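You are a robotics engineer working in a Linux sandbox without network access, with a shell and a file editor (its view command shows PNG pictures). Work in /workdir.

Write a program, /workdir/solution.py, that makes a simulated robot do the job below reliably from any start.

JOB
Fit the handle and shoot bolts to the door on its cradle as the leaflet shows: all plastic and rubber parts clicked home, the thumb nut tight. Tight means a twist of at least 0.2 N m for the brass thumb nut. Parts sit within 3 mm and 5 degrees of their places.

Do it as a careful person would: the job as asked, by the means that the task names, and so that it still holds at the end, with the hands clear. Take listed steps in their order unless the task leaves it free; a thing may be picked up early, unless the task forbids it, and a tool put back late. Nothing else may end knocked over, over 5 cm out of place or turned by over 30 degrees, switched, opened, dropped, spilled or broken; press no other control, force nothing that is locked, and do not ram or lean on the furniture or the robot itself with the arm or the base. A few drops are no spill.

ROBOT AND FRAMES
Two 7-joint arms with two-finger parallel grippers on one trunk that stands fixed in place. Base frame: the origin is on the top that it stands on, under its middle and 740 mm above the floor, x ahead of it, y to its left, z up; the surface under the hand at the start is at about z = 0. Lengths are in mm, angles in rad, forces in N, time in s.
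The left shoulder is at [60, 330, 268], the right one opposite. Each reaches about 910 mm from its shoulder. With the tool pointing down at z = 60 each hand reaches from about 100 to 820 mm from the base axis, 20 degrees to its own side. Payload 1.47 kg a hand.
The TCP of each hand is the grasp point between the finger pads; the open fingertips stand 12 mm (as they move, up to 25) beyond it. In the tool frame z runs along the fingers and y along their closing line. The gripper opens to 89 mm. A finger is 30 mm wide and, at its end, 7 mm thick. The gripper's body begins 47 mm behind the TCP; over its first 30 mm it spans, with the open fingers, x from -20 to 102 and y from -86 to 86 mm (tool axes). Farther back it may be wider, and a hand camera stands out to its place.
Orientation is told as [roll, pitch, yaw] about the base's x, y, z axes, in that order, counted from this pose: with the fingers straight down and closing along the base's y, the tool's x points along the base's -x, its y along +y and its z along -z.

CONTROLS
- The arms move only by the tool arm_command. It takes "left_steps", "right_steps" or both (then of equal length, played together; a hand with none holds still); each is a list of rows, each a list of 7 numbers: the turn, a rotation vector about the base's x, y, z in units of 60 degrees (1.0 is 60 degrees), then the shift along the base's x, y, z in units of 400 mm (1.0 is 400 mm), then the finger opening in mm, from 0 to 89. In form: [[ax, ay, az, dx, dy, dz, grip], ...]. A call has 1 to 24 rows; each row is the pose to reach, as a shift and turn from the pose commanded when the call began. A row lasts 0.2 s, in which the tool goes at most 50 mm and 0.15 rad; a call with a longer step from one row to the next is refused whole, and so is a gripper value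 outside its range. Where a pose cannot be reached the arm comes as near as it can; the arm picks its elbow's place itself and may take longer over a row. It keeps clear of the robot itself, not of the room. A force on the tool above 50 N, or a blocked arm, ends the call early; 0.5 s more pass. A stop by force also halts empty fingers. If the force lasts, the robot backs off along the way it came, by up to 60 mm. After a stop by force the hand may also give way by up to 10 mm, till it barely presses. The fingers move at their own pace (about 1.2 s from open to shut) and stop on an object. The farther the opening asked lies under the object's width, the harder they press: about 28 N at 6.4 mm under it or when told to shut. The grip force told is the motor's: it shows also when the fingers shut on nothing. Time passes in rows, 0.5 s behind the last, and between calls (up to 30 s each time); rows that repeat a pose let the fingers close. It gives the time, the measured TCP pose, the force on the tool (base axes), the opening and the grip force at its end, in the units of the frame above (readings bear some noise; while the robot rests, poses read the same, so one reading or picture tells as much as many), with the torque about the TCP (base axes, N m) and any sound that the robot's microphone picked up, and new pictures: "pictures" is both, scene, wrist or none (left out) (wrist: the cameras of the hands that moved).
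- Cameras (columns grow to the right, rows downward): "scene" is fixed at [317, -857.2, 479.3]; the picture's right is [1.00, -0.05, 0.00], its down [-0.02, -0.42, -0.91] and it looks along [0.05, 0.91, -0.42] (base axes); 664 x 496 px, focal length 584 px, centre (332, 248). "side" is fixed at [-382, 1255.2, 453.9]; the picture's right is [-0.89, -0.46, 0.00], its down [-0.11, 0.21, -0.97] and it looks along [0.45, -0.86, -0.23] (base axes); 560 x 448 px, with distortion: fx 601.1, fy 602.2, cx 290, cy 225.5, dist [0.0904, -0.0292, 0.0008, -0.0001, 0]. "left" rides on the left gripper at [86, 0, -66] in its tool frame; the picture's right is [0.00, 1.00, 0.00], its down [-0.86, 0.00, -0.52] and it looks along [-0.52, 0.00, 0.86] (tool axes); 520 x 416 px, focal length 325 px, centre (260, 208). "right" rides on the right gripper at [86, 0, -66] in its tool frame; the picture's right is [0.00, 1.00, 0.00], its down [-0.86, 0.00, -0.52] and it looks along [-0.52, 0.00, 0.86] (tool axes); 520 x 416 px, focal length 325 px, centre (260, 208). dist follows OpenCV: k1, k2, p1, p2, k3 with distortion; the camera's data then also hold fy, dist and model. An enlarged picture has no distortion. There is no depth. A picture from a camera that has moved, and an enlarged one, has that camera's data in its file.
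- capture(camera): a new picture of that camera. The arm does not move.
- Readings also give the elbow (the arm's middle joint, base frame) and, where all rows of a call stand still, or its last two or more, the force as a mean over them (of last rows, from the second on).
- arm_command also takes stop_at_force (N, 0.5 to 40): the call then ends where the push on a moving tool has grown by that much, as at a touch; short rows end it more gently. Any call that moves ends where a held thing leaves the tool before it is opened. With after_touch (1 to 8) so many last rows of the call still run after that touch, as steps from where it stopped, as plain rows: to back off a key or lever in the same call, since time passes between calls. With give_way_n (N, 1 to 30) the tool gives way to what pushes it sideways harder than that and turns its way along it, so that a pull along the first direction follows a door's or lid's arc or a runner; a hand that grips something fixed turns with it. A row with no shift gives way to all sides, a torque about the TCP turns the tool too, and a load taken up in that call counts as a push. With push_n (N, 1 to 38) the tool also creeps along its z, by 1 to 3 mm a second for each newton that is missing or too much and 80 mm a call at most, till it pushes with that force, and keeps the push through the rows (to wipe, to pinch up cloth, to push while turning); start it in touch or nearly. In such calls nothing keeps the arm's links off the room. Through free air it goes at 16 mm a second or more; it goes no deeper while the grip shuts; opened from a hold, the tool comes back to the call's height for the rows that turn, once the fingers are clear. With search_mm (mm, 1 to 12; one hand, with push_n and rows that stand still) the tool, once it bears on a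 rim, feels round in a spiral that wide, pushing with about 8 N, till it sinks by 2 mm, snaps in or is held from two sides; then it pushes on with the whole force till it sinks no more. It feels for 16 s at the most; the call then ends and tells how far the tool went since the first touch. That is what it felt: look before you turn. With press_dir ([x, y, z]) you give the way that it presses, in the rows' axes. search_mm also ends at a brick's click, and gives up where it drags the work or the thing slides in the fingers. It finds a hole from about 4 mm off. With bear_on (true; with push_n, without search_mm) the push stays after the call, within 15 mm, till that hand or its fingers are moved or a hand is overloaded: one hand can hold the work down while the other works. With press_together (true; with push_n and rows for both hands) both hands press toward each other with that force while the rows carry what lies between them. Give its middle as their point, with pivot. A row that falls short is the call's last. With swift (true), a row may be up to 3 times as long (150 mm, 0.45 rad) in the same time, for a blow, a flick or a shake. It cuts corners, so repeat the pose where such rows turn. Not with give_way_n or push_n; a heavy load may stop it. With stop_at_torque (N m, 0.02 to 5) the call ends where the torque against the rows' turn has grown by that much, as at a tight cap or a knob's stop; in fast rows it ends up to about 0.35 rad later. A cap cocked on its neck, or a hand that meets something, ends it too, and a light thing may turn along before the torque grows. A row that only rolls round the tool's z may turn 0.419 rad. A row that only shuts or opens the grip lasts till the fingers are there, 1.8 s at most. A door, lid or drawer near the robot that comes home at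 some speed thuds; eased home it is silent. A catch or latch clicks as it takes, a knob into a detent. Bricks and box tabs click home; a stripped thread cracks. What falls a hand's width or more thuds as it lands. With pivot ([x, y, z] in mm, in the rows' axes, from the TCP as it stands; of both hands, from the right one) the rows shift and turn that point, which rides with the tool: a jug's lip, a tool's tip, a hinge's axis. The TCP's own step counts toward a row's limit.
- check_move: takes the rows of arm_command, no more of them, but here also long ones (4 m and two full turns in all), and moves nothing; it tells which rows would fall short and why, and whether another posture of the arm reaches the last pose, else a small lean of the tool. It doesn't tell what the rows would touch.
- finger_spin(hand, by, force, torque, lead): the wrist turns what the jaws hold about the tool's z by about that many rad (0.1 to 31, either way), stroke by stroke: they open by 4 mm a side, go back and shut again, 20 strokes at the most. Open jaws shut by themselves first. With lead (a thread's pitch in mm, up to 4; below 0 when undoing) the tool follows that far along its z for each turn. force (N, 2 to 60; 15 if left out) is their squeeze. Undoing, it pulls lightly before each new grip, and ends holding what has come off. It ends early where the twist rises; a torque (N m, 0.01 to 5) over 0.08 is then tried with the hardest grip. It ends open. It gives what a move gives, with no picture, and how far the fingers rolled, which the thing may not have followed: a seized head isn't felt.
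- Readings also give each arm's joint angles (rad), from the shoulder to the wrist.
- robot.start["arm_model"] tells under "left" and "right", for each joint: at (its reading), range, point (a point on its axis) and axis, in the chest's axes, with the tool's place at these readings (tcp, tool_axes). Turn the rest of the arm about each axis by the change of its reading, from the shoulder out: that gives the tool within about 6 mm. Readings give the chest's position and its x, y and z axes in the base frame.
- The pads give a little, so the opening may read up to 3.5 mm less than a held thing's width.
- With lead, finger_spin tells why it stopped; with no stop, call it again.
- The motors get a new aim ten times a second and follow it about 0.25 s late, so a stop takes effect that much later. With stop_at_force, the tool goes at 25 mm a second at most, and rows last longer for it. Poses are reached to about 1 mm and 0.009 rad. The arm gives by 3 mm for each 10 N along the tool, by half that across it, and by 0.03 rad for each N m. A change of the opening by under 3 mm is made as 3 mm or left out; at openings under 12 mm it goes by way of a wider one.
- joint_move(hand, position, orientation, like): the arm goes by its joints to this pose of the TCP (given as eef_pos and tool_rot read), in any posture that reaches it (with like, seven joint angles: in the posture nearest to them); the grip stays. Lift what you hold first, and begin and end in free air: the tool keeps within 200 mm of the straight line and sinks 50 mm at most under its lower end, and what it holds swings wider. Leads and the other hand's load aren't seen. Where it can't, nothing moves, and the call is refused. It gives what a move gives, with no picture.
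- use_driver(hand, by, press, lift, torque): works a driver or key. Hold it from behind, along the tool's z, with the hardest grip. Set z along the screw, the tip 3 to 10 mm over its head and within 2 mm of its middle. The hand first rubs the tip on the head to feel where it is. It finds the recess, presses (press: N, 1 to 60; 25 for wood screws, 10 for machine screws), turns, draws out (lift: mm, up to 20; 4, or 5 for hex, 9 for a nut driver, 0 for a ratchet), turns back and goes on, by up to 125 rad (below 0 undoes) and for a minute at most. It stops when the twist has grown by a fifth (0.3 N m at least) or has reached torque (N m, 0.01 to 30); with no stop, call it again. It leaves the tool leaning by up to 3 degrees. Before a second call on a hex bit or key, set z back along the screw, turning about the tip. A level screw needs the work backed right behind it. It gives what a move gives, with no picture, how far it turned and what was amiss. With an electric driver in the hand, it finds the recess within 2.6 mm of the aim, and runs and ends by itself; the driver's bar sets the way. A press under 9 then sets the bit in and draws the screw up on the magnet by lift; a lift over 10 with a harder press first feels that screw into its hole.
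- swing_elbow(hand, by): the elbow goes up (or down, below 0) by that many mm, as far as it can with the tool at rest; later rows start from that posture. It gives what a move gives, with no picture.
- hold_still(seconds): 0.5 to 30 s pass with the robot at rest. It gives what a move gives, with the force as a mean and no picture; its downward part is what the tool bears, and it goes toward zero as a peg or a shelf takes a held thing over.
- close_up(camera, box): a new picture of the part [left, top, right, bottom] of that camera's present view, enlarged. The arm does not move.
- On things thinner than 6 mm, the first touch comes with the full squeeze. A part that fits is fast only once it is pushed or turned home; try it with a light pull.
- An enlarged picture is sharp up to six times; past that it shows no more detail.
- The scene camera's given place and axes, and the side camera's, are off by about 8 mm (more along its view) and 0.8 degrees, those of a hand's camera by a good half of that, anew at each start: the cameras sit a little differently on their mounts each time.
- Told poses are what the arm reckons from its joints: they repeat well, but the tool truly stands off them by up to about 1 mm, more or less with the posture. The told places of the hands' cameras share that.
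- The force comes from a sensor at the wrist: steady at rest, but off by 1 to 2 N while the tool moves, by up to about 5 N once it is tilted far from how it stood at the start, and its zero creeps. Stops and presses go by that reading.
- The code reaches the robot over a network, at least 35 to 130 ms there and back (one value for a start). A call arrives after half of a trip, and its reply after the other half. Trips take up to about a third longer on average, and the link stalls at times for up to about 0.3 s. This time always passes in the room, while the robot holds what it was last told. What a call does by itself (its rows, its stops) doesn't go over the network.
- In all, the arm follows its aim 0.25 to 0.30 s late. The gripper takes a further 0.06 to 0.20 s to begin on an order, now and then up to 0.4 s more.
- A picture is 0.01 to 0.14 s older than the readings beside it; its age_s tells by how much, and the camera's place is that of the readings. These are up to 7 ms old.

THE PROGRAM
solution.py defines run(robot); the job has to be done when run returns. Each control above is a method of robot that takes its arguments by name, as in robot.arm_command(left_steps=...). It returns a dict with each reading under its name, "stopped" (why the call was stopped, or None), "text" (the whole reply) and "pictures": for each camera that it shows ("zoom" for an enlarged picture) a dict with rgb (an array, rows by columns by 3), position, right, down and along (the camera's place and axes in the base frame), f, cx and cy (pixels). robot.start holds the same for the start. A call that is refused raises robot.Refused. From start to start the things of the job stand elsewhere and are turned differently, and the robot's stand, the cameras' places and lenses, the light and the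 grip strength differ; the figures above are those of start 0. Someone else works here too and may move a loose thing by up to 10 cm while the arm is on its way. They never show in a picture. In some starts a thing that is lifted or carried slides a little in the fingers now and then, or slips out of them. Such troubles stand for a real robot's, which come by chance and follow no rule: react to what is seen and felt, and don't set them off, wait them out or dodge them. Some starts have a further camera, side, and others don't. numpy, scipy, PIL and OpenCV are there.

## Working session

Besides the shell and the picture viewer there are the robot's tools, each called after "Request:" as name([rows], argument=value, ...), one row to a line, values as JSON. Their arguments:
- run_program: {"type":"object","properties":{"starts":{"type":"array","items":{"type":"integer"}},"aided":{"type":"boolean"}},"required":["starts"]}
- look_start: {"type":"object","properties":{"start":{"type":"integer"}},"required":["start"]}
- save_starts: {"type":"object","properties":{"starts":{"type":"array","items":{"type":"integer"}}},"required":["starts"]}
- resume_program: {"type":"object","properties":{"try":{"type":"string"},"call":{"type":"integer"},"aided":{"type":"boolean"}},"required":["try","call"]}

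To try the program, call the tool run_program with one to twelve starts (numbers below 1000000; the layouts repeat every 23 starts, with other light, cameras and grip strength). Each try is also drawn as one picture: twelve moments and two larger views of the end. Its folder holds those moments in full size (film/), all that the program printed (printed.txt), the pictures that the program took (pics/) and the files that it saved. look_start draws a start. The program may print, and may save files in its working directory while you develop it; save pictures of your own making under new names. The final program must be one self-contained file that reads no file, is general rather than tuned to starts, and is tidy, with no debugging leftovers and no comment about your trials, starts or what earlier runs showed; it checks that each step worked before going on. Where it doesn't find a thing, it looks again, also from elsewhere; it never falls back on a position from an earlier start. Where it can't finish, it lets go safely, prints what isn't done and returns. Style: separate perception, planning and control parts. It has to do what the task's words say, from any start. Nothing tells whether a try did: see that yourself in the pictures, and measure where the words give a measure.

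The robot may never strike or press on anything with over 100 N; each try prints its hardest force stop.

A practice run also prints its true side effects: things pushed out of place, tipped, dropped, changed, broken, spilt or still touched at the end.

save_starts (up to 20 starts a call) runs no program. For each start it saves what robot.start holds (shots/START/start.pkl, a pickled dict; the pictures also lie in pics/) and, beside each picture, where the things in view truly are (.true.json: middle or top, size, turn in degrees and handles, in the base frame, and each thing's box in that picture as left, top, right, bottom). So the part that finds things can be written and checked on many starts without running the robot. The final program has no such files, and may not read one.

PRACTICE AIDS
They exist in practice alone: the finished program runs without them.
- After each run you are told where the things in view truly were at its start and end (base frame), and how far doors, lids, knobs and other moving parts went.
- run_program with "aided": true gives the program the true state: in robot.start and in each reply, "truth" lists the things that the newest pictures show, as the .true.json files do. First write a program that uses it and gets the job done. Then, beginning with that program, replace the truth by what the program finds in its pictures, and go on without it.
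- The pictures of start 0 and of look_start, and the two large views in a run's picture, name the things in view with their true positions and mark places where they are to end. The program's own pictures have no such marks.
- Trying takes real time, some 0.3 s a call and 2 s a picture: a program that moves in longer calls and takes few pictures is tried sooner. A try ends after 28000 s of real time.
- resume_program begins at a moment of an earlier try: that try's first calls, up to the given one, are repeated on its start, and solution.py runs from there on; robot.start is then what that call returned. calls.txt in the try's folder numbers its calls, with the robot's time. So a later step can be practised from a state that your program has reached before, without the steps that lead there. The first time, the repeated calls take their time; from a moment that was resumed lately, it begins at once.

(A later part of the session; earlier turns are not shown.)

```bash
cd /workdir && cat src/40_kinematics.py src/60_control.py dev/build.py dev/record.py dev/lib.py dev/t2.py dev/t5.py dev/truth.py dev/s1.py dev/cat.py
```

```text
# ======================================================================================
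# Planning
# ======================================================================================

class Kinematics:
    """One arm's joints. Postures keep the elbow up: the third joint stays at zero."""

    SOLVED = [0, 1, 3, 4, 5, 6]

    def __init__(self, model, chest):
        self.zero = np.array(model["at"])
        self.limits = np.array(model["range"])
        self.points = apply(chest, model["point"])
        self.axes = unit(np.array(model["axis"]) @ chest[:3, :3].T)
        self.tool = chest @ pose(Rotation.from_matrix(np.array(model["tool_axes"]).T).as_matrix(), model["tcp"])
        self.shoulder = self.points[0]

    def chain(self, joints):
        """Tool poses, and the points and axes of the joints, for rows of joint angles."""
        joints = np.atleast_2d(joints)
        R, p = np.tile(np.eye(3), (len(joints), 1, 1)), np.zeros((len(joints), 3))
        points, axes = [], []
        for point, axis, a in zip(self.points, self.axes, (joints - self.zero).T):
            points.append(R @ point + p)
            axes.append(R @ axis)
            K = np.cross(np.eye(3), axis)
            R = R @ (np.eye(3) + np.sin(a)[:, None, None] * K + (1 - np.cos(a))[:, None, None] * (K @ K))
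            p = points[-1] - R @ point
        tools = np.tile(np.eye(4), (len(joints), 1, 1))
        tools[:, :3, :3], tools[:, :3, 3] = R @ self.tool[:3, :3], R @ self.tool[:3, 3] + p
        return tools, np.stack(points, axis=1), np.stack(axes, axis=1)

    def solve(self, targets):
        """Joint angles for tool poses, and how far each posture keeps from the arm's limits.

        That room is in rad; it is below zero where the pose is out of reach.
        """
        targets = np.reshape(targets, (-1, 4, 4))
        joints = np.tile([0.0, 0.0, 0.0, 2.0, 0.0, 1.2, 0.0], (len(targets), 1))
        wrist = targets[:, :3, 3] - 247 * targets[:, :3, 2] - self.shoulder
        joints[:, 0] = np.arctan2(wrist[:, 1], wrist[:, 0]) * np.sign(self.axes[0, 2])
        tools, _, axes = self.chain(joints)
        twist = Rotation.from_matrix(targets[:, :3, :3] @ tools[:, :3, :3].transpose(0, 2, 1)).as_quat()
        joints[:, 6] = 2 * np.arctan2((twist[:, :3] * axes[:, 6]).sum(axis=1), twist[:, 3])
        for _ in range(16):
            tools, points, axes = self.chain(joints)
            error = np.c_[turn_vector(targets[:, :3, :3] @ tools[:, :3, :3].transpose(0, 2, 1)),
                          (targets[:, :3, 3] - tools[:, :3, 3]) / 300]
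            if np.abs(error).max() < 1e-3:
                break
            J = np.concatenate([axes, np.cross(axes, tools[:, None, :3, 3] - points) / 300], axis=2)[:, self.SOLVED]
            step = np.linalg.solve(J @ J.transpose(0, 2, 1) + 1e-3 * np.eye(6), J @ error[..., None])[..., 0]
            joints[:, self.SOLVED] += step / np.maximum(np.abs(step).max(axis=1, keepdims=True) / 0.5, 1)
        joints[:, [0, 4, 6]] = wrap(joints[:, [0, 4, 6]])
        room = np.minimum(joints - self.limits[:, 0], self.limits[:, 1] - joints).min(axis=1)
        room = np.minimum.reduce([room, joints[:, 5] - 0.15, joints[:, 3] - 0.6])
        return joints, np.where(np.abs(error).max(axis=1) < 3e-3, room, -1.0)


# ======================================================================================
# Control
# ======================================================================================

class Trouble(Exception):
    """A step did not go as planned."""


class Rig:
    """The robot, with its newest readings."""

    def __init__(self, robot):
        self.robot, self.readings = robot, robot.start
        self.hands = [Hand(self, name) for name in ("left", "right")]

    def call(self, control, **arguments):
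        self.readings = getattr(self.robot, control)(**arguments)
        return self.readings

    def play(self, paths, **options):
        """Runs rows that take each hand through its poses; tells why they were stopped."""
        steps = {hand.name + "_steps": hand.rows(path) for hand, path in paths.items()}
        return self.call("arm_command", **steps, **options)["stopped"]

    def move(self, targets, stride=45.0, rest=0, **options):
        """Takes hands straight to their targets, by so many mm a row, and rests for some rows."""
        steps = {hand: difference(target, hand.pose) for hand, target in targets.items()}
        count = int(np.ceil(max(max(np.linalg.norm(s[:3]) / 0.14, np.linalg.norm(s[3:]) / stride, 1)
                                for s in steps.values())))
        calls = int(np.ceil(count / (24 - rest)))
        count = int(np.ceil(count / calls))
        shares = np.minimum(np.arange(1, count + rest + 1) / count, 1) / calls
        for _ in range(calls):
            paths = {hand: [moved(hand.pose, step * share) for share in shares] for hand, step in steps.items()}
            stopped = self.play(paths, **options)
            if stopped:
                return stopped
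        return None


class Hand:
    """One arm with its gripper and its camera."""

    def __init__(self, rig, name):
        self.rig, self.name = rig, name
        start = rig.readings
        chest = pose(np.array(start["chest axes"]).T, start["chest position"])
        self.kinematics = Kinematics(start["arm_model"][name], chest)
        self.opening = min(self.gap, 89.0)
        self.lens = View(start["pictures"][name])
        self.mount = inverse(self.pose) @ self.lens.told
        self.correction = np.eye(4)

    def _reading(self, key):
        return self.rig.readings[f"{self.name}_{key}"]

    @property
    def pose(self):
        return pose(Rotation.from_euler("xyz", self._reading("tool_rot")).as_matrix() @ TOOL_DOWN,
                    self._reading("eef_pos"))

    @property
    def joints(self):
        return np.array(self._reading("joint angles"))

    @property
    def gap(self):
        return self._reading("finger_gap")

    @property
    def force(self):
        return np.array(self._reading("force"))

    def rows(self, path):
        scale = np.repeat([PI / 3, 400.0], 3)
        return [[*map(float, difference(T, self.pose) / scale), float(self.opening)] for T in path]

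    def move(self, target, **options):
        return self.rig.move({self: target}, **options)

    def jaws(self, opening):
        self.opening = opening
        self.rig.play({self: [self.pose]})

    def swing(self, target, joints):
        """Goes to a pose by the joints; tells whether the arm found a way."""
        orientation = Rotation.from_matrix(target[:3, :3] @ TOOL_DOWN).as_euler("xyz")
        try:
            self.rig.call("joint_move", hand=self.name, position=target[:3, 3].tolist(),
                          orientation=orientation.tolist(), like=joints.tolist())
        except self.rig.robot.Refused:
            return False
        return True

    def _close_up(self, corner, size):
        box = [*map(float, corner), *map(float, np.minimum(corner + size, self.lens.size))]
        return self.rig.robot.close_up(camera=self.name, box=box)["pictures"]["zoom"]

    def _view(self, picture):
        return View(picture, self.correction, finger_solids(self.gap).placed(self.pose))

    def look(self, point, width):
        """An enlarged view that shows so many mm around a point."""
        self.lens.pose = self.pose @ self.mount @ self.correction
        size = self.lens.size * np.clip(width / self.lens.pixel_size(point) / self.lens.size[1], 1 / 6, 1)
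        corner = np.clip(self.lens.project(point) - size / 2, 0, self.lens.size - size)
        return self._view(self._close_up(corner, size))

    def overview(self):
        """The camera's whole view, put together from four enlarged tiles of matched brightness."""
        size = self.lens.size / 2
        pictures = [self._close_up(size * corner, size) for corner in ((0, 0), (1, 0), (0, 1), (1, 1))]
        a, b, c, d = (picture["rgb"].astype(np.float32) + 1 for picture in pictures)
        b *= np.median(a[:, -1] / b[:, 0], axis=0)
        c *= np.median(a[-1] / c[0], axis=0)
        d *= np.median(b[-1] / d[0], axis=0)
        return self._view(dict(pictures[0], rgb=np.vstack([np.hstack([a, b]), np.hstack([c, d])])))


"""build.py [--final] [extra files...]: concatenates src/*.py (+ dev extras) into solution.py"""
import glob,sys
args=[a for a in sys.argv[1:] if not a.startswith('--')]
text=''.join(open(f).read() for f in sorted(glob.glob('/workdir/src/*.py'))).rstrip()+'\n'
if '--final' not in sys.argv:
    for a in args+['dev/record.py']: text+='\n\n'+open('/workdir/'+a).read()
compile(text,'solution.py','exec')
open('/workdir/solution.py','w').write(text); print(len(text.splitlines()),'lines')
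import pickle as _pk, time as _tm, traceback as _tb
def _j(v): return ','.join(map(str,v))
class _Rec:
    def __init__(s,r):
        s.r=r; s.Refused=r.Refused; s.start=dict(r.start); s.n=0; s.f=open('log.pkl','wb'); s.t0=_tm.time(); s.now=s.start.get('time',0)
        s.put(('start',None,s.start))
    def put(s,e):
        n,kw,r=e
        if isinstance(r,dict):
            r=dict(r); r['pictures']={k:dict(p,rgb=cv2.imencode('.png',p['rgb'],[cv2.IMWRITE_PNG_COMPRESSION,1])[1]) for k,p in (r.get('pictures') or {}).items()}
        _pk.dump((n,kw,r),s.f); s.f.flush()
    def __getattr__(s,name):
        def call(**kw):
            s.n+=1
            try: r=getattr(s.r,name)(**kw)
            except s.r.Refused as ex:
                s.put((name,kw,str(ex))); print('#%d'%s.n,name,'REFUSED',ex); raise
            s.put((name,kw,dict(r))); s.now=r.get('time',s.now)
            if VERBOSE and name not in('close_up','capture','check_move'):
                hs=[h for h in('left','right') if kw.get('hand')==h or h+'_steps' in kw]
                extra={k:v for k,v in r.items() if not k.startswith(('left_','right_','chest')) and 'allow a turn' not in k and not k.startswith('stopped') and k not in('text','pictures','time','stopped','truth')}
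                print('#%d t%.1f'%(s.n,r['time']),name[:5],{k:v for k,v in kw.items() if not k.endswith('_steps') and k not in('like','position','orientation','hand')} or '',*['%s %s %s F%s g%.1f/%.0f'%(h[0],_j(r[h+'_eef_pos']),_j(r[h+'_tool_rot']),_j(r[h+'_force']),r[h+'_finger_gap'],r[h+'_gripper_force']) for h in hs],(r['stopped'] or '').replace('stopped in row','STOP').replace('the force on the tool changed by as much as was asked','F').split('; the commanded')[0][:150],extra or '')
            return r
        return call
VERBOSE=globals().get('VERBOSE',True)
_run=run
def run(robot):
    global REC
    np.set_printoptions(precision=2,suppress=True,linewidth=200)
    REC=r=_Rec(robot)
    import contextlib
    with open('out.txt','w',buffering=1) as f, contextlib.redirect_stdout(f):
        try: _run(r); err=''
        except Exception: err=_tb.format_exc(); print(err)
    print(err[-900:])
    print('END calls',r.n,'sim',r.now,'real %.0f'%(_tm.time()-r.t0),'cpu %.0f'%_tm.process_time())
import glob,pickle,sys,json
for _f in sorted(glob.glob('/workdir/src/*.py')): exec(compile(open(_f).read(),_f,'exec'))
sys.path.insert(0,'/workdir/dev')
from sheet import load,sheet
np.set_printoptions(precision=2,suppress=True,linewidth=170)
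def draw(view,items,scale=1,others=None):
    im=cv2.resize(np.clip(view.rgb,0,255).astype(np.uint8),None,fx=scale,fy=scale,interpolation=cv2.INTER_CUBIC).copy()
    for shape,T in items:
        P,t=edges_in_sight(shape,T,view,others)
        for u in view.project(P): cv2.circle(im,tuple(int(v) for v in ((u+.5)*scale-.5)*16),10,(0,255,0),-1,cv2.LINE_AA,4)
    return im
def tri(obs):
    A=np.zeros((3,3));b=np.zeros(3)
    for v,u in obs:
        d=v.rays(np.array(u,float))[0];M=np.eye(3)-np.outer(d,d);A+=M;b+=M@v.eye
    return np.linalg.solve(A,b)
def measure(build,dims,free,T,groups,slack,reaches=(2,1,.6,.4,.3),corr=None,others=None,perview=0,verbose=True):
    """fit dims+pose (+ per-hand camera corrections)"""
    dims=dict(dims); T0=T; hands=list(corr) if corr else []
    nv=len(groups); n=6+len(free)+6*len(hands)+(3*nv if perview else 0); off=np.zeros((nv,3))
    for reach in np.repeat(reaches,3):
        S=build(**dims); S2=[build(**{**dims,k:dims[k]+1e-4}) for k in free]
        J=[];r=[];w=[];fl=[]
        for iv,v in enumerate(groups):
            if corr and v.hand in corr: v.pose=v.told@corr[v.hand]
            Tv=shifted(T,off[iv])
            eye=apply(inverse(Tv),v.eye); P,t=S.edges(eye)
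            Pw=apply(Tv,P); tw=t@T[:3,:3].T
            ok=~S.solids.hide(P,eye,-.12)&v.covers(Pw)&~v.blockers.hide(Pw,v.eye,1)&(np.abs((tw*unit(Pw-v.eye)).sum(1))<.96)
            if others is not None: ok&=~others.hide(Pw,v.eye,-.2)
            if not ok.any(): continue
            a,o,c=find_edges(v,Pw[ok],tw[ok],reach)
            j=np.zeros((ok.sum(),n)); j[:,:6]=np.c_[np.cross(Pw[ok]-T[:3,3],a),a]
            for k,s2 in enumerate(S2):
                P2=s2.edges(eye)[0]
                if len(P2)==len(P): j[:,6+k]=(((P2-P)[ok]@T[:3,:3].T)*a).sum(1)/1e-4
            if corr and v.hand in corr:
                k=6+len(free)+6*hands.index(v.hand); R=v.pose[:3,:3]
                j[:,k:k+6]=-np.c_[np.cross(Pw[ok]-v.eye,a)@R,a@R]
            if perview: k=n-3*nv+3*iv; j[:,k:k+3]=a
            J.append(j);r.append(o);w.append(c);fl.append(np.full(len(o),max(.08,.5*v.pixel_size(T[:3,3]))))
        J=np.vstack(J);r=np.concatenate(r);c=np.concatenate(w);fl=np.concatenate(fl)
        pr=np.r_[1/np.square(slack),np.full(len(free),.3),np.tile([1e2]*3+[.01]*3,len(hands)),np.full(3*nv if perview else 0,1/(perview or 1)**2)]
        dr=np.zeros(n); dr[:6]=difference(T,T0)
        if perview: dr[n-3*nv:]=off.ravel()
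        st=np.zeros(n)
        for sh in (1,.6,.4,.3):
            sc=np.maximum(sh*reach,fl); W=c/(1+((r-J@st)/sc)**2)**2/(2*sc)**2
            st=np.linalg.solve(J.T@(W[:,None]*J)+np.diag(pr),J.T@(W*r)-pr*dr)
        T=moved(T,st[:6])
        for k,f in enumerate(free): dims[f]+=st[6+k]
        for i,h in enumerate(hands):
            k=6+len(free)+6*i; corr[h]=corr[h]@pose(turn(st[k:k+3]),st[k+3:k+6])
        if perview: off+=st[n-3*nv:].reshape(-1,3)
    res=r-J@st
    if verbose:
        print('pose',T[:3,3],np.degrees(turn_vector(T[:3,:3])),'score %.2f'%np.mean(c*np.exp(-(res/.35)**2)),'medres %.3f'%np.median(np.abs(res[c>.5])))
        print({k:round(float(dims[k]),2) for k in free})
        for h in hands: print(h,np.degrees(turn_vector(corr[h][:3,:3])),corr[h][:3,3])
        if perview: print('off',off.round(2).tolist())
    return T,dims,off
def views(db,prefix,corr=None):
    out=[]
    for k,p in db.items():
        if k.startswith(prefix) and k[len(prefix):].lstrip('_').replace('_','').lstrip('-').isdigit() or k==prefix:
            v=View(p,corr[p['hand']] if corr else None); v.hand=p['hand']; v.name=k; v.tool=pose(p['pose'][1],p['pose'][0]); v.p=p
            b=Shape(50).box(-17,17,43,75,-50,13).box(-17,17,-75,-43,-50,13); v.blockers=b.solids.placed(v.tool); out.append(v)
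    return out
def readlog(run,start=None):
    d=glob.glob('/workdir/runs/%03d_start%s'%(run,'*' if start is None else start))[0]; out=[]
    with open(d+'/log.pkl','rb') as f:
        while True:
            try: n,kw,r=pickle.load(f)
            except EOFError: return out
            out.append((n,kw,r))
def unpack(r):
    return dict(r,pictures={k:dict(p,rgb=cv2.imdecode(p['rgb'],1)) for k,p in r['pictures'].items()})
class Replay:
    class Refused(Exception): pass
    class End(BaseException): pass
    def __init__(s,log): s.log=log; s.start=unpack(log[0][2]); s.n=0
    def __getattr__(s,name):
        def call(**kw):
            s.n+=1
            if s.n>=len(s.log): raise s.End('end of log')
            n,k,r=s.log[s.n]
            if n!=name: raise s.End('call %d: %s but log has %s'%(s.n,name,n))
            if isinstance(r,str): raise s.Refused(r)
            return unpack(r)
        return call
def survey(run,start):
    log=readlog(run,start); rp=Replay(log); rig=Rig(rp); out=[]
    while rp.n+1<len(log):
        n,kw,r=log[rp.n+1]
        if n=='close_up':
            h=rig.hands[kw['camera']=='right']; v=h.overview(); v.hand=h; out.append(v)
        else:
            try: rig.call(n)
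            except rp.Refused: pass
    return rig,out
from lib import *
import time
from truth import things
DOOR,CRADLE,BOARD=door_shape(),cradle_shape(),board_shape()
def calibrated(s):
    rig,V=survey(19,s); seen={}
    for v in V:
        t=time.time(); c=np.r_[450,v.eye[1],0]
        g=search(DOOR,[at(*c,a) for a in(-.06,0,.06)],v,grid([0,0,0],120,400,4),4,2)
        fs=[fit(DOOR,T,[v],[.03,.03,.05,8,8,15],(8,5,3,1.5,.8)) for T in g]; f=max(fs,key=lambda f:f.score*f.seen)
        if __name__=='__main__': print(s,v.hand.name,f.pose[:3,3],np.degrees(turn_vector(f.pose[:3,:3])),'%.2f'%f.score,f.seen,'%.1fs'%(time.time()-t))
        if f.score>.4 and f.seen>250: seen.setdefault(v.hand,[]).append((v,f.pose))
    for h,l in seen.items():
        h.correction,D=mount_correction(l)
        if __name__=='__main__': print(h.name,h.correction[:3,3],D[:3,3])
    for v in V: v.pose=v.told@v.hand.correction
    return rig,V,D
if __name__=='__main__':
  for s in (1,6,7,16):
    print([t['centre'] for t in things(s) if 'panel' in t['name']]); calibrated(s)
from t2 import *
NAMES={'handle':'door handle','bush':'spindle bush','crank':'bolt crank','shoot bolt':'shoot bolt','clip':'push-on clip','bolt guide':'bolt guide','washer':'spindle washer','thumb nut':'brass thumb nut','buffer':'door buffer'}
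def compare(b,s):
    T=[t for t in things(s%23) if 'panel' not in t['name']]
    for t in T:
        c=[(np.linalg.norm(p.middle[:2]-t['centre'][:2]),p) for p in b.things if p.kind and NAMES[p.kind.name]==t['name']]
        d,p=min(c,key=lambda c:c[0],default=(99,None))
        if d>15: print('  MISSED',t['name'],t['centre'],t['tilt'])
        else: p.hit=1; print('  %s %.2f d%.0f t%.0f/%s;'%(p.kind.name,p.score,d,np.degrees(angle(p.pose[:3,2],Z)),t['tilt']),end='')
    print(); print('  FALSE',[(p.kind.name,round(p.score,2),p.middle.round().tolist()) for p in b.things if p.kind and not hasattr(p,'hit')])
if __name__=='__main__':
  for s in(1,6,7,16):
    rig,V,D=calibrated(s); b=Bench(); b.door=b.add(DOOR,D); t=time.time()
    f=find_flat(CRADLE,V,D[:3,3]+[-160,0,0],90,120,(-.05,0,.05),b.solids()); b.cradle=b.add(CRADLE,f.pose); print(s,'cradle',f.pose[:3,3],f.score)
    b.find_fixtures(V); print(' fix %.1fs'%(time.time()-t),[(x.pose[:2,3].round().tolist()) for x in b.things[2:]],[c.min(0).round().tolist()[:2] for _,c in b.foreign.bodies[8:-3]]); t=time.time()
    b.find_racked_bolts(V)
    for v in V: b.scan(v,SMALL_KINDS)
    print(' small %.1fs'%(time.time()-t)); t=time.time()
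    for v in V:
        if not b.loose(HANDLE) or b.loose(HANDLE)[0].score<.55: b.scan(v,[HANDLE])
    print(' handle %.1fs'%(time.time()-t)); compare(b,s)
import json,glob,pickle,numpy as np
def things(s):
    out={}
    for f in sorted(glob.glob(f'/workdir/shots/{s}/pics/*.true.json')):
        for t in json.load(open(f))['things']:
            out[(t['name'],tuple(t['centre']))]=t
    return list(out.values())
if __name__=='__main__':
    by={}
    for s in range(20):
        d=pickle.load(open(f'/workdir/shots/{s}/start.pkl','rb'))
        T=things(s)
        print(s,len(T),'L',d['left_eef_pos'],d['left_tool_rot'],'R',d['right_eef_pos'],d['right_tool_rot'],list(d['pictures']),d['pictures']['scene']['position'],d['pictures']['left']['f'],d['pictures']['left']['rgb'].shape, d['chest position'])
        for t in T: by.setdefault(t['name'],[]).append((s,t))
    for n,l in by.items():
        print(n,set(tuple(t['size']) for s,t in l), set(k for s,t in l for k in t))
        print('   ',' '.join(f"{s}:({t['centre'][0]:.0f},{t['centre'][1]:.0f},{t['centre'][2]:.0f} y{t['yaw']:.0f} t{t['tilt']})" for s,t in l))
def run(robot):
    rig=Rig(robot); L,R=rig.hands
    def view(h,x,y,z):
        c=[]
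        for yaw in np.radians(np.arange(-40,41,10)):
            T=tool([0,0,0],yaw,0.5); T=shifted(T,np.array([x,y,z])-(T@h.mount)[:3,3]); q,room=h.kinematics.solve(T)
            c.append((np.abs(q[0]-h.joints).max()+2*abs(yaw)+10*(room[0]<0.1),len(c),T))
        jm(h,min(c)[2]); h.overview()
    L.opening=R.opening=0; rig.play({L:[L.pose],R:[R.pose]})
    view(L,330,560,520); view(R,330,-60,520); view(R,330,-380,520); view(R,330,-700,520); view(L,330,240,520)
import sys,cv2,glob,numpy as np
from sheet import sheet
d=glob.glob('/workdir/runs/%03d_*'%int(sys.argv[1]))[0]
fs=[f for p in sys.argv[2].split(',') for f in sorted(glob.glob(d+'/'+p+'.png'))]
cols=int(sys.argv[3]) if len(sys.argv)>3 else min(4,len(fs)); w=int(sys.argv[4]) if len(sys.argv)>4 else 420
sheet([cv2.imread(f)[...,::-1] for f in fs],[f.split('/')[-1][:-4] for f in fs],cols,'/tmp/a.png',(w,w*4//5),1.2)
```

View /workdir/start0/pics/000_scene.png

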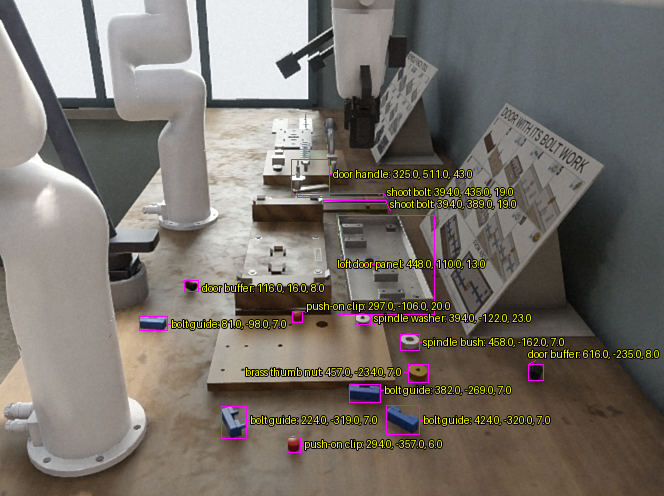

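```bash
cd /workdir && cat dev/phys.py dev/p1.py dev/p2.py dev/p4.py dev/p5.py dev/sheet.py | cut -c1-260
```

```text
import pickle
def setup(robot):
    d=pickle.load(open('/workdir/shots/0/start.pkl','rb'))
    now=robot.start; robot.start=d; rig=Rig(robot); rig.readings=now if 'left_eef_pos' in now else robot.hold_still(seconds=0.5)
    corr=pickle.load(open('/workdir/dev/corr0.pkl','rb'))
    for h in rig.hands: h.correction=corr[h.name]; h.opening=89.0 if h.gap>88 else (0.0 if h._reading('gripper_force')>8 else h.gap)
    return rig,rig.hands[0],rig.hands[1]
def tool(p,yaw=0,pitch=0,roll=0): return pose(turn(yaw*Z)@turn(pitch*Y)@turn(roll*X)@TOOL_DOWN,p)
def jm(h,T):
    q,room=h.kinematics.solve(T)
    if room[0]<0: print('no IK',room,q)
    if not h.swing(T,q[0]): h.move(T)
def viewpose(h,tgt,dist,yaw,pitch):
    T=tool([0,0,0],yaw,pitch); C=T@h.mount
    return shifted(T,np.array(tgt)-dist*C[:3,2]-C[:3,3])
def show(n,f): print(n,f.pose[:3,3],np.degrees(turn_vector(f.pose[:3,:3])),'score %.2f'%f.score,f.seen)
def draw(view,items,name,others=None):
    im=view.rgb.copy()
    for shape,T in items:
        P,t=edges_in_sight(shape,T,view,others)
        for u in view.project(P): cv2.circle(im,tuple(int(v) for v in u*16),9,(0,255,0),-1,cv2.LINE_AA,4)
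    cv2.imwrite(name+'.png',im[...,::-1])
def full(h,name):
    v=h._view(h.rig.robot.capture(camera=h.name)['pictures'][h.name]); cv2.imwrite(name+'.png',v.rgb[...,::-1]); return v
FLAT=[.002,.002,.1,3,3,.3]
DOOR=at(275.3,124.2,52)
def locate(h,shape,T,name,slack=FLAT,width=60,yaws=(0.3,1.3),mid=(0,0,5),dist=200):
    vs=[]; c=apply(T,mid)
    for yaw,pitch in zip(yaws,(0.35,0.0)):
        jm(h,viewpose(h,c,dist,yaw,pitch)); vs.append(h.look(c,width))
    f=fit(shape,T,vs,slack); show(name,f); return f.pose
def pick(h,shape,T,G,opening,name,lift=60,width=60):
    h.jaws(opening); back=G@at(0,0,-45)
    jm(h,back); h.move(G,stride=15); h.jaws(0); h.move(shifted(G,[0,0,lift]),stride=30)
    held=inverse(G)@T; return inhand(h,shape,held,name,width)
def inhand(h,shape,held,name,width=60):
    v=h.look(apply(h.pose@held,[0,0,3]),width); f=fit(shape,h.pose@held,[v],[.002,.05,.002,1,.2,.5],axes=h.pose[:3,:3],reaches=(2,1,.6,.4)); new=inverse(h.pose)@f.pose
    print('inhand',name,difference(new,held),'score %.2f'%f.score,f.seen); draw(v,[(shape,f.pose)],name); return new
def left(h,P): print('   off',difference(h.pose,P)[3:]); return h.pose[2,3]-P[2,3]
def press(h,n=5,**kw):
    h.rig.play({h:[h.pose]*n},**kw)
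def curve(h,step=1.5,top=40,n=12):
    for i in range(n):
        h.rig.call('arm_command',**{h.name+'_steps':[[0,0,0,0,0,-step/400,h.opening]]*2})
        if h.force[2]>top or h.rig.readings['stopped']: break
def snap(h,name,width=70): cv2.imwrite(name+'.png',h.look(apply(h.pose,[0,0,22]),width).rgb[...,::-1])
def best_tool(h,cands):
    r=h.kinematics.solve(cands)[1]; return cands[int(np.argmax(r))]
def run(robot):
    rig,L,R=setup(robot)
    jm(R,tool([300,-400,250],0.5))
    # precision of small steps
    jm(L,tool([300,300,120],-0.5))
    T=L.pose
    for d in([0.3,0,0],[0,0.3,0],[0,0,-0.3],[5,0,0],[0,0,-20]):
        T=shifted(T,d); L.move(T); print('err',difference(T,L.pose)*[1e3,1e3,1e3,1,1,1])
    # cradle
    vs=[]
    for yaw,pitch in((-0.6,0.4),(-1.6,0.1)):
        jm(L,viewpose(L,[262,110,12],260,yaw,pitch)); vs.append(L.overview())
    c=fit(cradle_shape(),at(274.8,124.3),vs,[.002,.002,.02,3,3,.5]); show('cradle',c)
    H=at(325,511,0,np.radians(21))@at(-31,0,0)
    best=None; vs=[]
    for yaw,pitch in((-0.6,0.4),(-1.6,-0.1)):
        jm(L,viewpose(L,[325,511,40],260,yaw,pitch)); vs.append(L.look(np.array([325,511,40.]),140))
    for a in(21,201):
        f=fit(handle_shape(),at(325,511,0,np.radians(a))@at(-31,0,0),vs,FLAT); show('handle',f)
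        if best is None or f.score>best.score: best=f
    H=best.pose; draw(vs[1],[(handle_shape(),H)],'a0')
    L.jaws(40)
    cands=[]
    for k in(-1,1):
        G=H@tool([0,0,54+fingertip(8)],k*PI/2); goal=c.pose@at(SPINDLE_X,0,CRADLE_FLOOR,-PI/2)
        cands.append((min(L.kinematics.solve([G,goal@inverse(H)@G])[1]),k,G))
    print([c_[:2] for c_ in cands]); G=max(cands)[2]
    jm(L,shifted(G,[0,0,60])); L.move(G,stride=20); L.jaws(0); print('gap',L.gap)
    L.move(shifted(G,[0,0,90]),stride=30); robot.hold_still(seconds=.5)
    held=inverse(G)@H
    v=L.look(apply(L.pose@held,[0,0,30]),150); f=fit(handle_shape(),L.pose@held,[v],[.05,.05,.05,1,1,1]); show('inhand',f); print('slip',difference(f.pose,L.pose@held)); draw(v,[(handle_shape(),f.pose)],'a1')
    P=goal@inverse(held)
    jm(L,shifted(P,[0,0,80])); L.move(shifted(P,[0,0,14])); full(L,'a2')
    L.move(shifted(P,[0,0,-3]),stride=4,stop_at_force=5); print('dz',difference(L.pose,P)); print(rig.readings['text'])
    L.jaws(40); L.move(shifted(P,[0,0,80])); v=full(L,'a3')
    v=L.look(apply(goal,[20,0,30]),150); f=fit(handle_shape(),goal,[v],[.03,.03,.05,1,1,.5]); print('placed',difference(f.pose,goal),f.score)
    pickle.dump(dict(cradle=c.pose),open('state.pkl','wb'))
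def run(robot):
    rig,L,R=setup(robot)
    C=at(275.1,124.1,0)
    jm(L,viewpose(L,[444,200,12],260,-0.3,0.2)); v1=L.overview()
    jm(L,tool([400,350,200],0))
    jm(R,viewpose(R,[444,20,12],260,0.3,0.2)); v2=R.overview()
    d=fit(door_shape(),at(444,110,0),[v1,v2],[.002,.002,.02,3,3,.5]); show('door',d); D=d.pose
    G={}
    for h,k in((L,1),(R,-1)):
        h.jaws(18)
        c=[D@tool([0,k*179.15,5+fingertip(2)],a) for a in(0,PI)]
        print(h.kinematics.solve(c)[1]); G[h]=c[0]
        jm(h,shifted(G[h],[0,0,50]))
    rig.move(G,stride=15)
    L.opening=R.opening=0; rig.play({L:[L.pose],R:[R.pose]})
    rig.move({h:shifted(G[h],[0,0,10]) for h in G},stride=4,rest=3)
    full(L,'a0')
    rig.move({h:shifted(G[h],[0,0,100]) for h in G},stride=20,rest=3)
    M=C@at(0,0,52)@inverse(D)
    rig.move({h:shifted(M@G[h],[0,0,48]) for h in G},stride=25,rest=3)
    full(L,'a1'); full(R,'a2')
    rig.move({h:shifted(M@G[h],[0,0,14]) for h in G},stride=10,stop_at_force=8)
    rig.move({h:shifted(M@G[h],[0,0,-2]) for h in G},stride=4,stop_at_force=8)
    for h in G: print(difference(h.pose,M@G[h]))
    L.opening=R.opening=18; rig.play({L:[L.pose],R:[R.pose]})
    rig.move({h:shifted(M@G[h],[0,0,80]) for h in G},stride=30)
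    jm(R,tool([350,-300,200],0))
    jm(L,viewpose(L,[262,124,60],260,-0.3,0.4)); v=L.overview(); f=fit(door_shape(),C@at(0,0,52),[v],[.02,.02,.02,3,3,2]); show('door',f); draw(v,[(door_shape(),f.pose)],'a3')
def run(robot):
    rig,L,R=setup(robot)
    R.move(shifted(R.pose,[0,0,100])); jm(R,tool([330,-250,200],1.5))
    S=crank_shape(); T=locate(L,S,at(226,416,0,np.radians(-13)),'crank',yaws=(-0.6,-1.4),width=80)
    G=T@tool([0,0,9],0,0.3)@at(0,0,-fingertip(18)); print(L.kinematics.solve(G))
    held=pick(L,S,T,G,34,'a0',130,80)
    P=DOOR@at(SPINDLE_X,0,14)@inverse(held)
    jm(L,shifted(P,[0,0,45])); v=L.look(apply(DOOR,[SPINDLE_X,0,30]),110)
    f=fit(handle_shape(),DOOR@at(SPINDLE_X,0,-40,-PI/2),[v],[.01,.01,.02,1,1,.2],others=S.solids.placed(L.pose@held)+door_shape().solids.placed(DOOR)+bush_shape().solids.placed(DOOR@at(SPINDLE_X,0,6))); show('handle',f); draw(v,[(handle_shape(),f.pose),(S,L.po
    P=shifted(P,np.r_[apply(f.pose,[0,0,68])[:2]-apply(DOOR,[SPINDLE_X,0,0])[:2],0])
    L.move(shifted(P,[0,0,20]),stride=15,stop_at_force=4); left(L,P)
    L.move(shifted(P,[0,0,-2]),stride=4,stop_at_force=4)
    if left(L,P)>2: snap(L,'a2'); press(L,3,push_n=12,search_mm=3,press_dir=[0,0,-1]); left(L,P)
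    L.jaws(34); L.move(shifted(P,[0,0,70]))
    v=L.look(apply(DOOR,[SPINDLE_X,0,20]),80); f=fit(S,DOOR@at(SPINDLE_X,0,14),[v],[.01,.01,.05,.3,.3,2]); show('crank',f); draw(v,[(S,f.pose)],'a3'); C=f.pose
    S=bolt_shape()
    for k,y in((1,435),(-1,389)):
        T=locate(L,S,at(299.5,y,17.2),'bolt',yaws=(-0.4,-1.5),width=230,mid=(90,0,0),dist=260)
        G=T@tool([65,0,-3+fingertip(12)],0)
        held=pick(L,S,T,G,26,'b%d0'%y,110,150)
        goal=at(*apply(C,[-20*k,0,0])[:2],52+18.2,k*PI/2); P=goal@inverse(held)
        jm(L,shifted(P,[0,0,40])); L.move(shifted(P,[0,0,20])); cv2.imwrite('b%d1.png'%y,L.look(goal[:3,3],60).rgb[...,::-1])
        L.move(shifted(P,[0,0,2]),stride=4,stop_at_force=3)
        if left(L,P)>5: press(L,3,push_n=8,search_mm=3); left(L,P)
        L.jaws(26); L.move(shifted(P,[0,0,110])); v=L.overview(); f=fit(S,goal,[v],[.01,.03,.03,.3,.3,1]); print('bolt',difference(f.pose,goal),f.score); draw(v,[(S,f.pose)],'b%d2'%y)

    jm(L,tool([330,400,220],-0.5))
    S=clip_shape()
    for k,p in((1,[297,-106,14]),(-1,[294,-357,0])):
        T=locate(R,S,at(*p),'clip',[.002,.002,.001,3,3,.2],yaws=(0.6,1.4),width=50)
        G=tool(T[:3,3]+[0,0,5+fingertip(14)],1.0)@at(7*k,0,0)
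        held=pick(R,S,T,G,28,'c%d0'%k,130,50)
        goal=at(*apply(C,[20*k,0,0])[:2],52+22)
        P=tool([0,0,0],0); P=shifted(P,goal[:3,3]-apply(P,held[:3,3]))
        jm(R,shifted(P,[0,0,35])); R.move(shifted(P,[0,0,16])); snap(R,'c%d1'%k)
        R.move(shifted(P,[0,0,-2]),stride=4,stop_at_force=3)
        if left(R,P)>5: press(R,3,push_n=8,search_mm=3); left(R,P)
        press(R,8,push_n=35); left(R,P); snap(R,'c%d2'%k)
        R.jaws(28); R.move(shifted(P,[0,0,50]))
def lie(x,y,z,yaw): return at(x,y,z,yaw)@pose(turn(PI/2*X))
def presson(h,p,yaw,**kw):
    P=tool(np.array(p)+[0,0,fingertip(0)],yaw); jm(h,shifted(P,[0,0,40])); 
    if h.opening: h.jaws(0)
    h.move(shifted(P,[0,0,6])); press(h,8,push_n=37,**kw); left(h,P); h.move(shifted(P,[0,0,70]))
def run(robot):
    rig,L,R=setup(robot)
    jm(R,viewpose(R,[262,124,60],240,1.0,0.3)); v=R.overview(); f=fit(door_shape(),DOOR,[v],[.002,.002,.02,3,3,.2]); show('door',f); D=f.pose
    f=fit(cradle_shape(),at(275.1,124.1,0),[v],[.002,.002,.02,3,3,.2],others=door_shape().solids.placed(D)); show('cradle',f)
    presson(R,apply(D,[7,0,34]),PI/2)
    presson(R,apply(D,[-37,0,34]),PI/2,give_way_n=2)
    S=guide_shape(); c=np.array([382,-269,7.]); vs=[]
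    for yaw,pitch in((1.0,.35),(2.0,0)): jm(R,viewpose(R,c,200,yaw,pitch)); vs.append(R.look(c,70))
    f=max((fit(S,lie(*c,np.radians(-118+a))@at(0,0,-3),vs,FLAT) for a in(-90,90)),key=lambda f:f.score); show('guide',f); T=f.pose
    goal=D@at(5,-70,BOSS_TOP); up=1 if T[2,1]>0 else -1
    cands=[]
    for a in np.radians([35,45,55]):
      for flip in(1,-1):
        z=-(np.cos(a)*up*Y+np.sin(a)*Z); y=flip*X; g=pose(np.c_[np.cross(y,z),y,z],[0,0,7])
        side=np.sign((T@g)[2,0]); g=g@at(side*7,0,3-fingertip(38))
        for s in(0,PI):
            P=goal@at(yaw=s)@g; r=R.kinematics.solve([T@g,P])[1]
            low=min(apply(T@g,box_probes(finger_boxes(38)+HAND_BOXES))[:,2]); low2=min(apply(P,box_probes(finger_boxes(38)+HAND_BOXES))[:,2])-goal[2,3]
            cands.append((min(r.min(),.3)+min(low,1)+min(low2,1),len(cands),g,s)); print(np.degrees(a),flip,s,r,low,low2)
    _,i,g,s=max(cands); print(i)
    held=pick(R,S,T,T@g,52,'a0',130,70)
    P=goal@at(yaw=s)@inverse(held); jm(R,shifted(P,[0,0,40])); R.move(shifted(P,[0,0,14])); v=R.look(goal[:3,3],80)
    f=fit(door_shape(),D,[v],[.001,.001,.002,1,1,.2],others=S.solids.placed(R.pose@held),reaches=(1.5,.8,.4)); show('door',f); draw(v,[(door_shape(),f.pose),(S,R.pose@held)],'a1')
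    R.move(shifted(P,[0,0,-1]),stride=3,stop_at_force=3)
    if left(R,P)>4: press(R,3,push_n=8,search_mm=3,press_dir=[0,0,-1]); left(R,P)
    snap(R,'a2'); R.jaws(44); R.move(shifted(P,[0,0,60])); snap(R,'a3',200)
    presson(R,apply(goal,[0,0,12.8]),0,give_way_n=2)
    S=washer_shape(); T=locate(R,S,at(394,-122,21),'washer',[.002,.002,.001,3,3,.3],yaws=(0.8,1.6),width=50)
    G=tool(T[:3,3]+[0,0,-2+fingertip(22)],1.2); held=pick(R,S,T,G,36,'b0',110,50)
    goal=D@at(SPINDLE_X,0,30); P=tool([0,0,0],0); P=shifted(P,goal[:3,3]-apply(P,held[:3,3]))
    jm(R,shifted(P,[0,0,35])); R.move(shifted(P,[0,0,22])); snap(R,'b1'); R.move(shifted(P,[0,0,-1]),stride=4,stop_at_force=3)
    if left(R,P)>6: press(R,3,push_n=8,search_mm=3); left(R,P)
    R.jaws(36); R.move(shifted(P,[0,0,60]))
    S=nut_shape(); T=locate(R,S,at(457,-234,0),'nut',[.002,.002,.001,3,3,.3],yaws=(0.8,1.6),width=50)
    G=tool(T[:3,3]+[0,0,4+fingertip(25)],1.2); held=pick(R,S,T,G,40,'c0',130,50)
    goal=D@at(SPINDLE_X,0,33); P=tool([0,0,0],1.5); P=shifted(P,goal[:3,3]-apply(P,held[:3,3]))
    jm(R,shifted(P,[0,0,35])); R.move(shifted(P,[0,0,19])); snap(R,'c1'); R.move(shifted(P,[0,0,-1]),stride=3,stop_at_force=3); left(R,P); snap(R,'c2')
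    r=rig.call('finger_spin',hand='right',by=12,force=20,torque=0.3,lead=1); left(R,P); snap(R,'c3')
import pickle,sys,cv2,numpy as np,glob
def load(n):
    return pickle.load(open(glob.glob('/workdir/runs/%03d_*'%int(n))[0]+'/db.pkl','rb'))
def sheet(ims,names,cols=4,out='/tmp/a.png',size=(520,416),gain=1.0):
    rows=(len(ims)+cols-1)//cols; W,H=size
    S=np.zeros((rows*H,cols*W,3),np.uint8)
    for k,(im,n) in enumerate(zip(ims,names)):
        im=cv2.resize(np.clip(im*float(gain),0,255).astype(np.uint8),size,interpolation=cv2.INTER_AREA).copy(); cv2.putText(im,n,(4,16),0,0.55,(255,255,0),1,cv2.LINE_AA)
        S[k//cols*H:(k//cols+1)*H,k%cols*W:(k%cols+1)*W]=im
    cv2.imwrite(out,S[...,::-1])
if __name__=='__main__':
    db=load(sys.argv[1]); names=[k for p in sys.argv[2].split(',') for k in db if k.startswith(p)]
    sheet([db[k]['rgb'] for k in names],names,int(sys.argv[3]) if len(sys.argv)>3 else 4,sys.argv[4] if len(sys.argv)>4 else '/tmp/a.png',gain=1.3)
```

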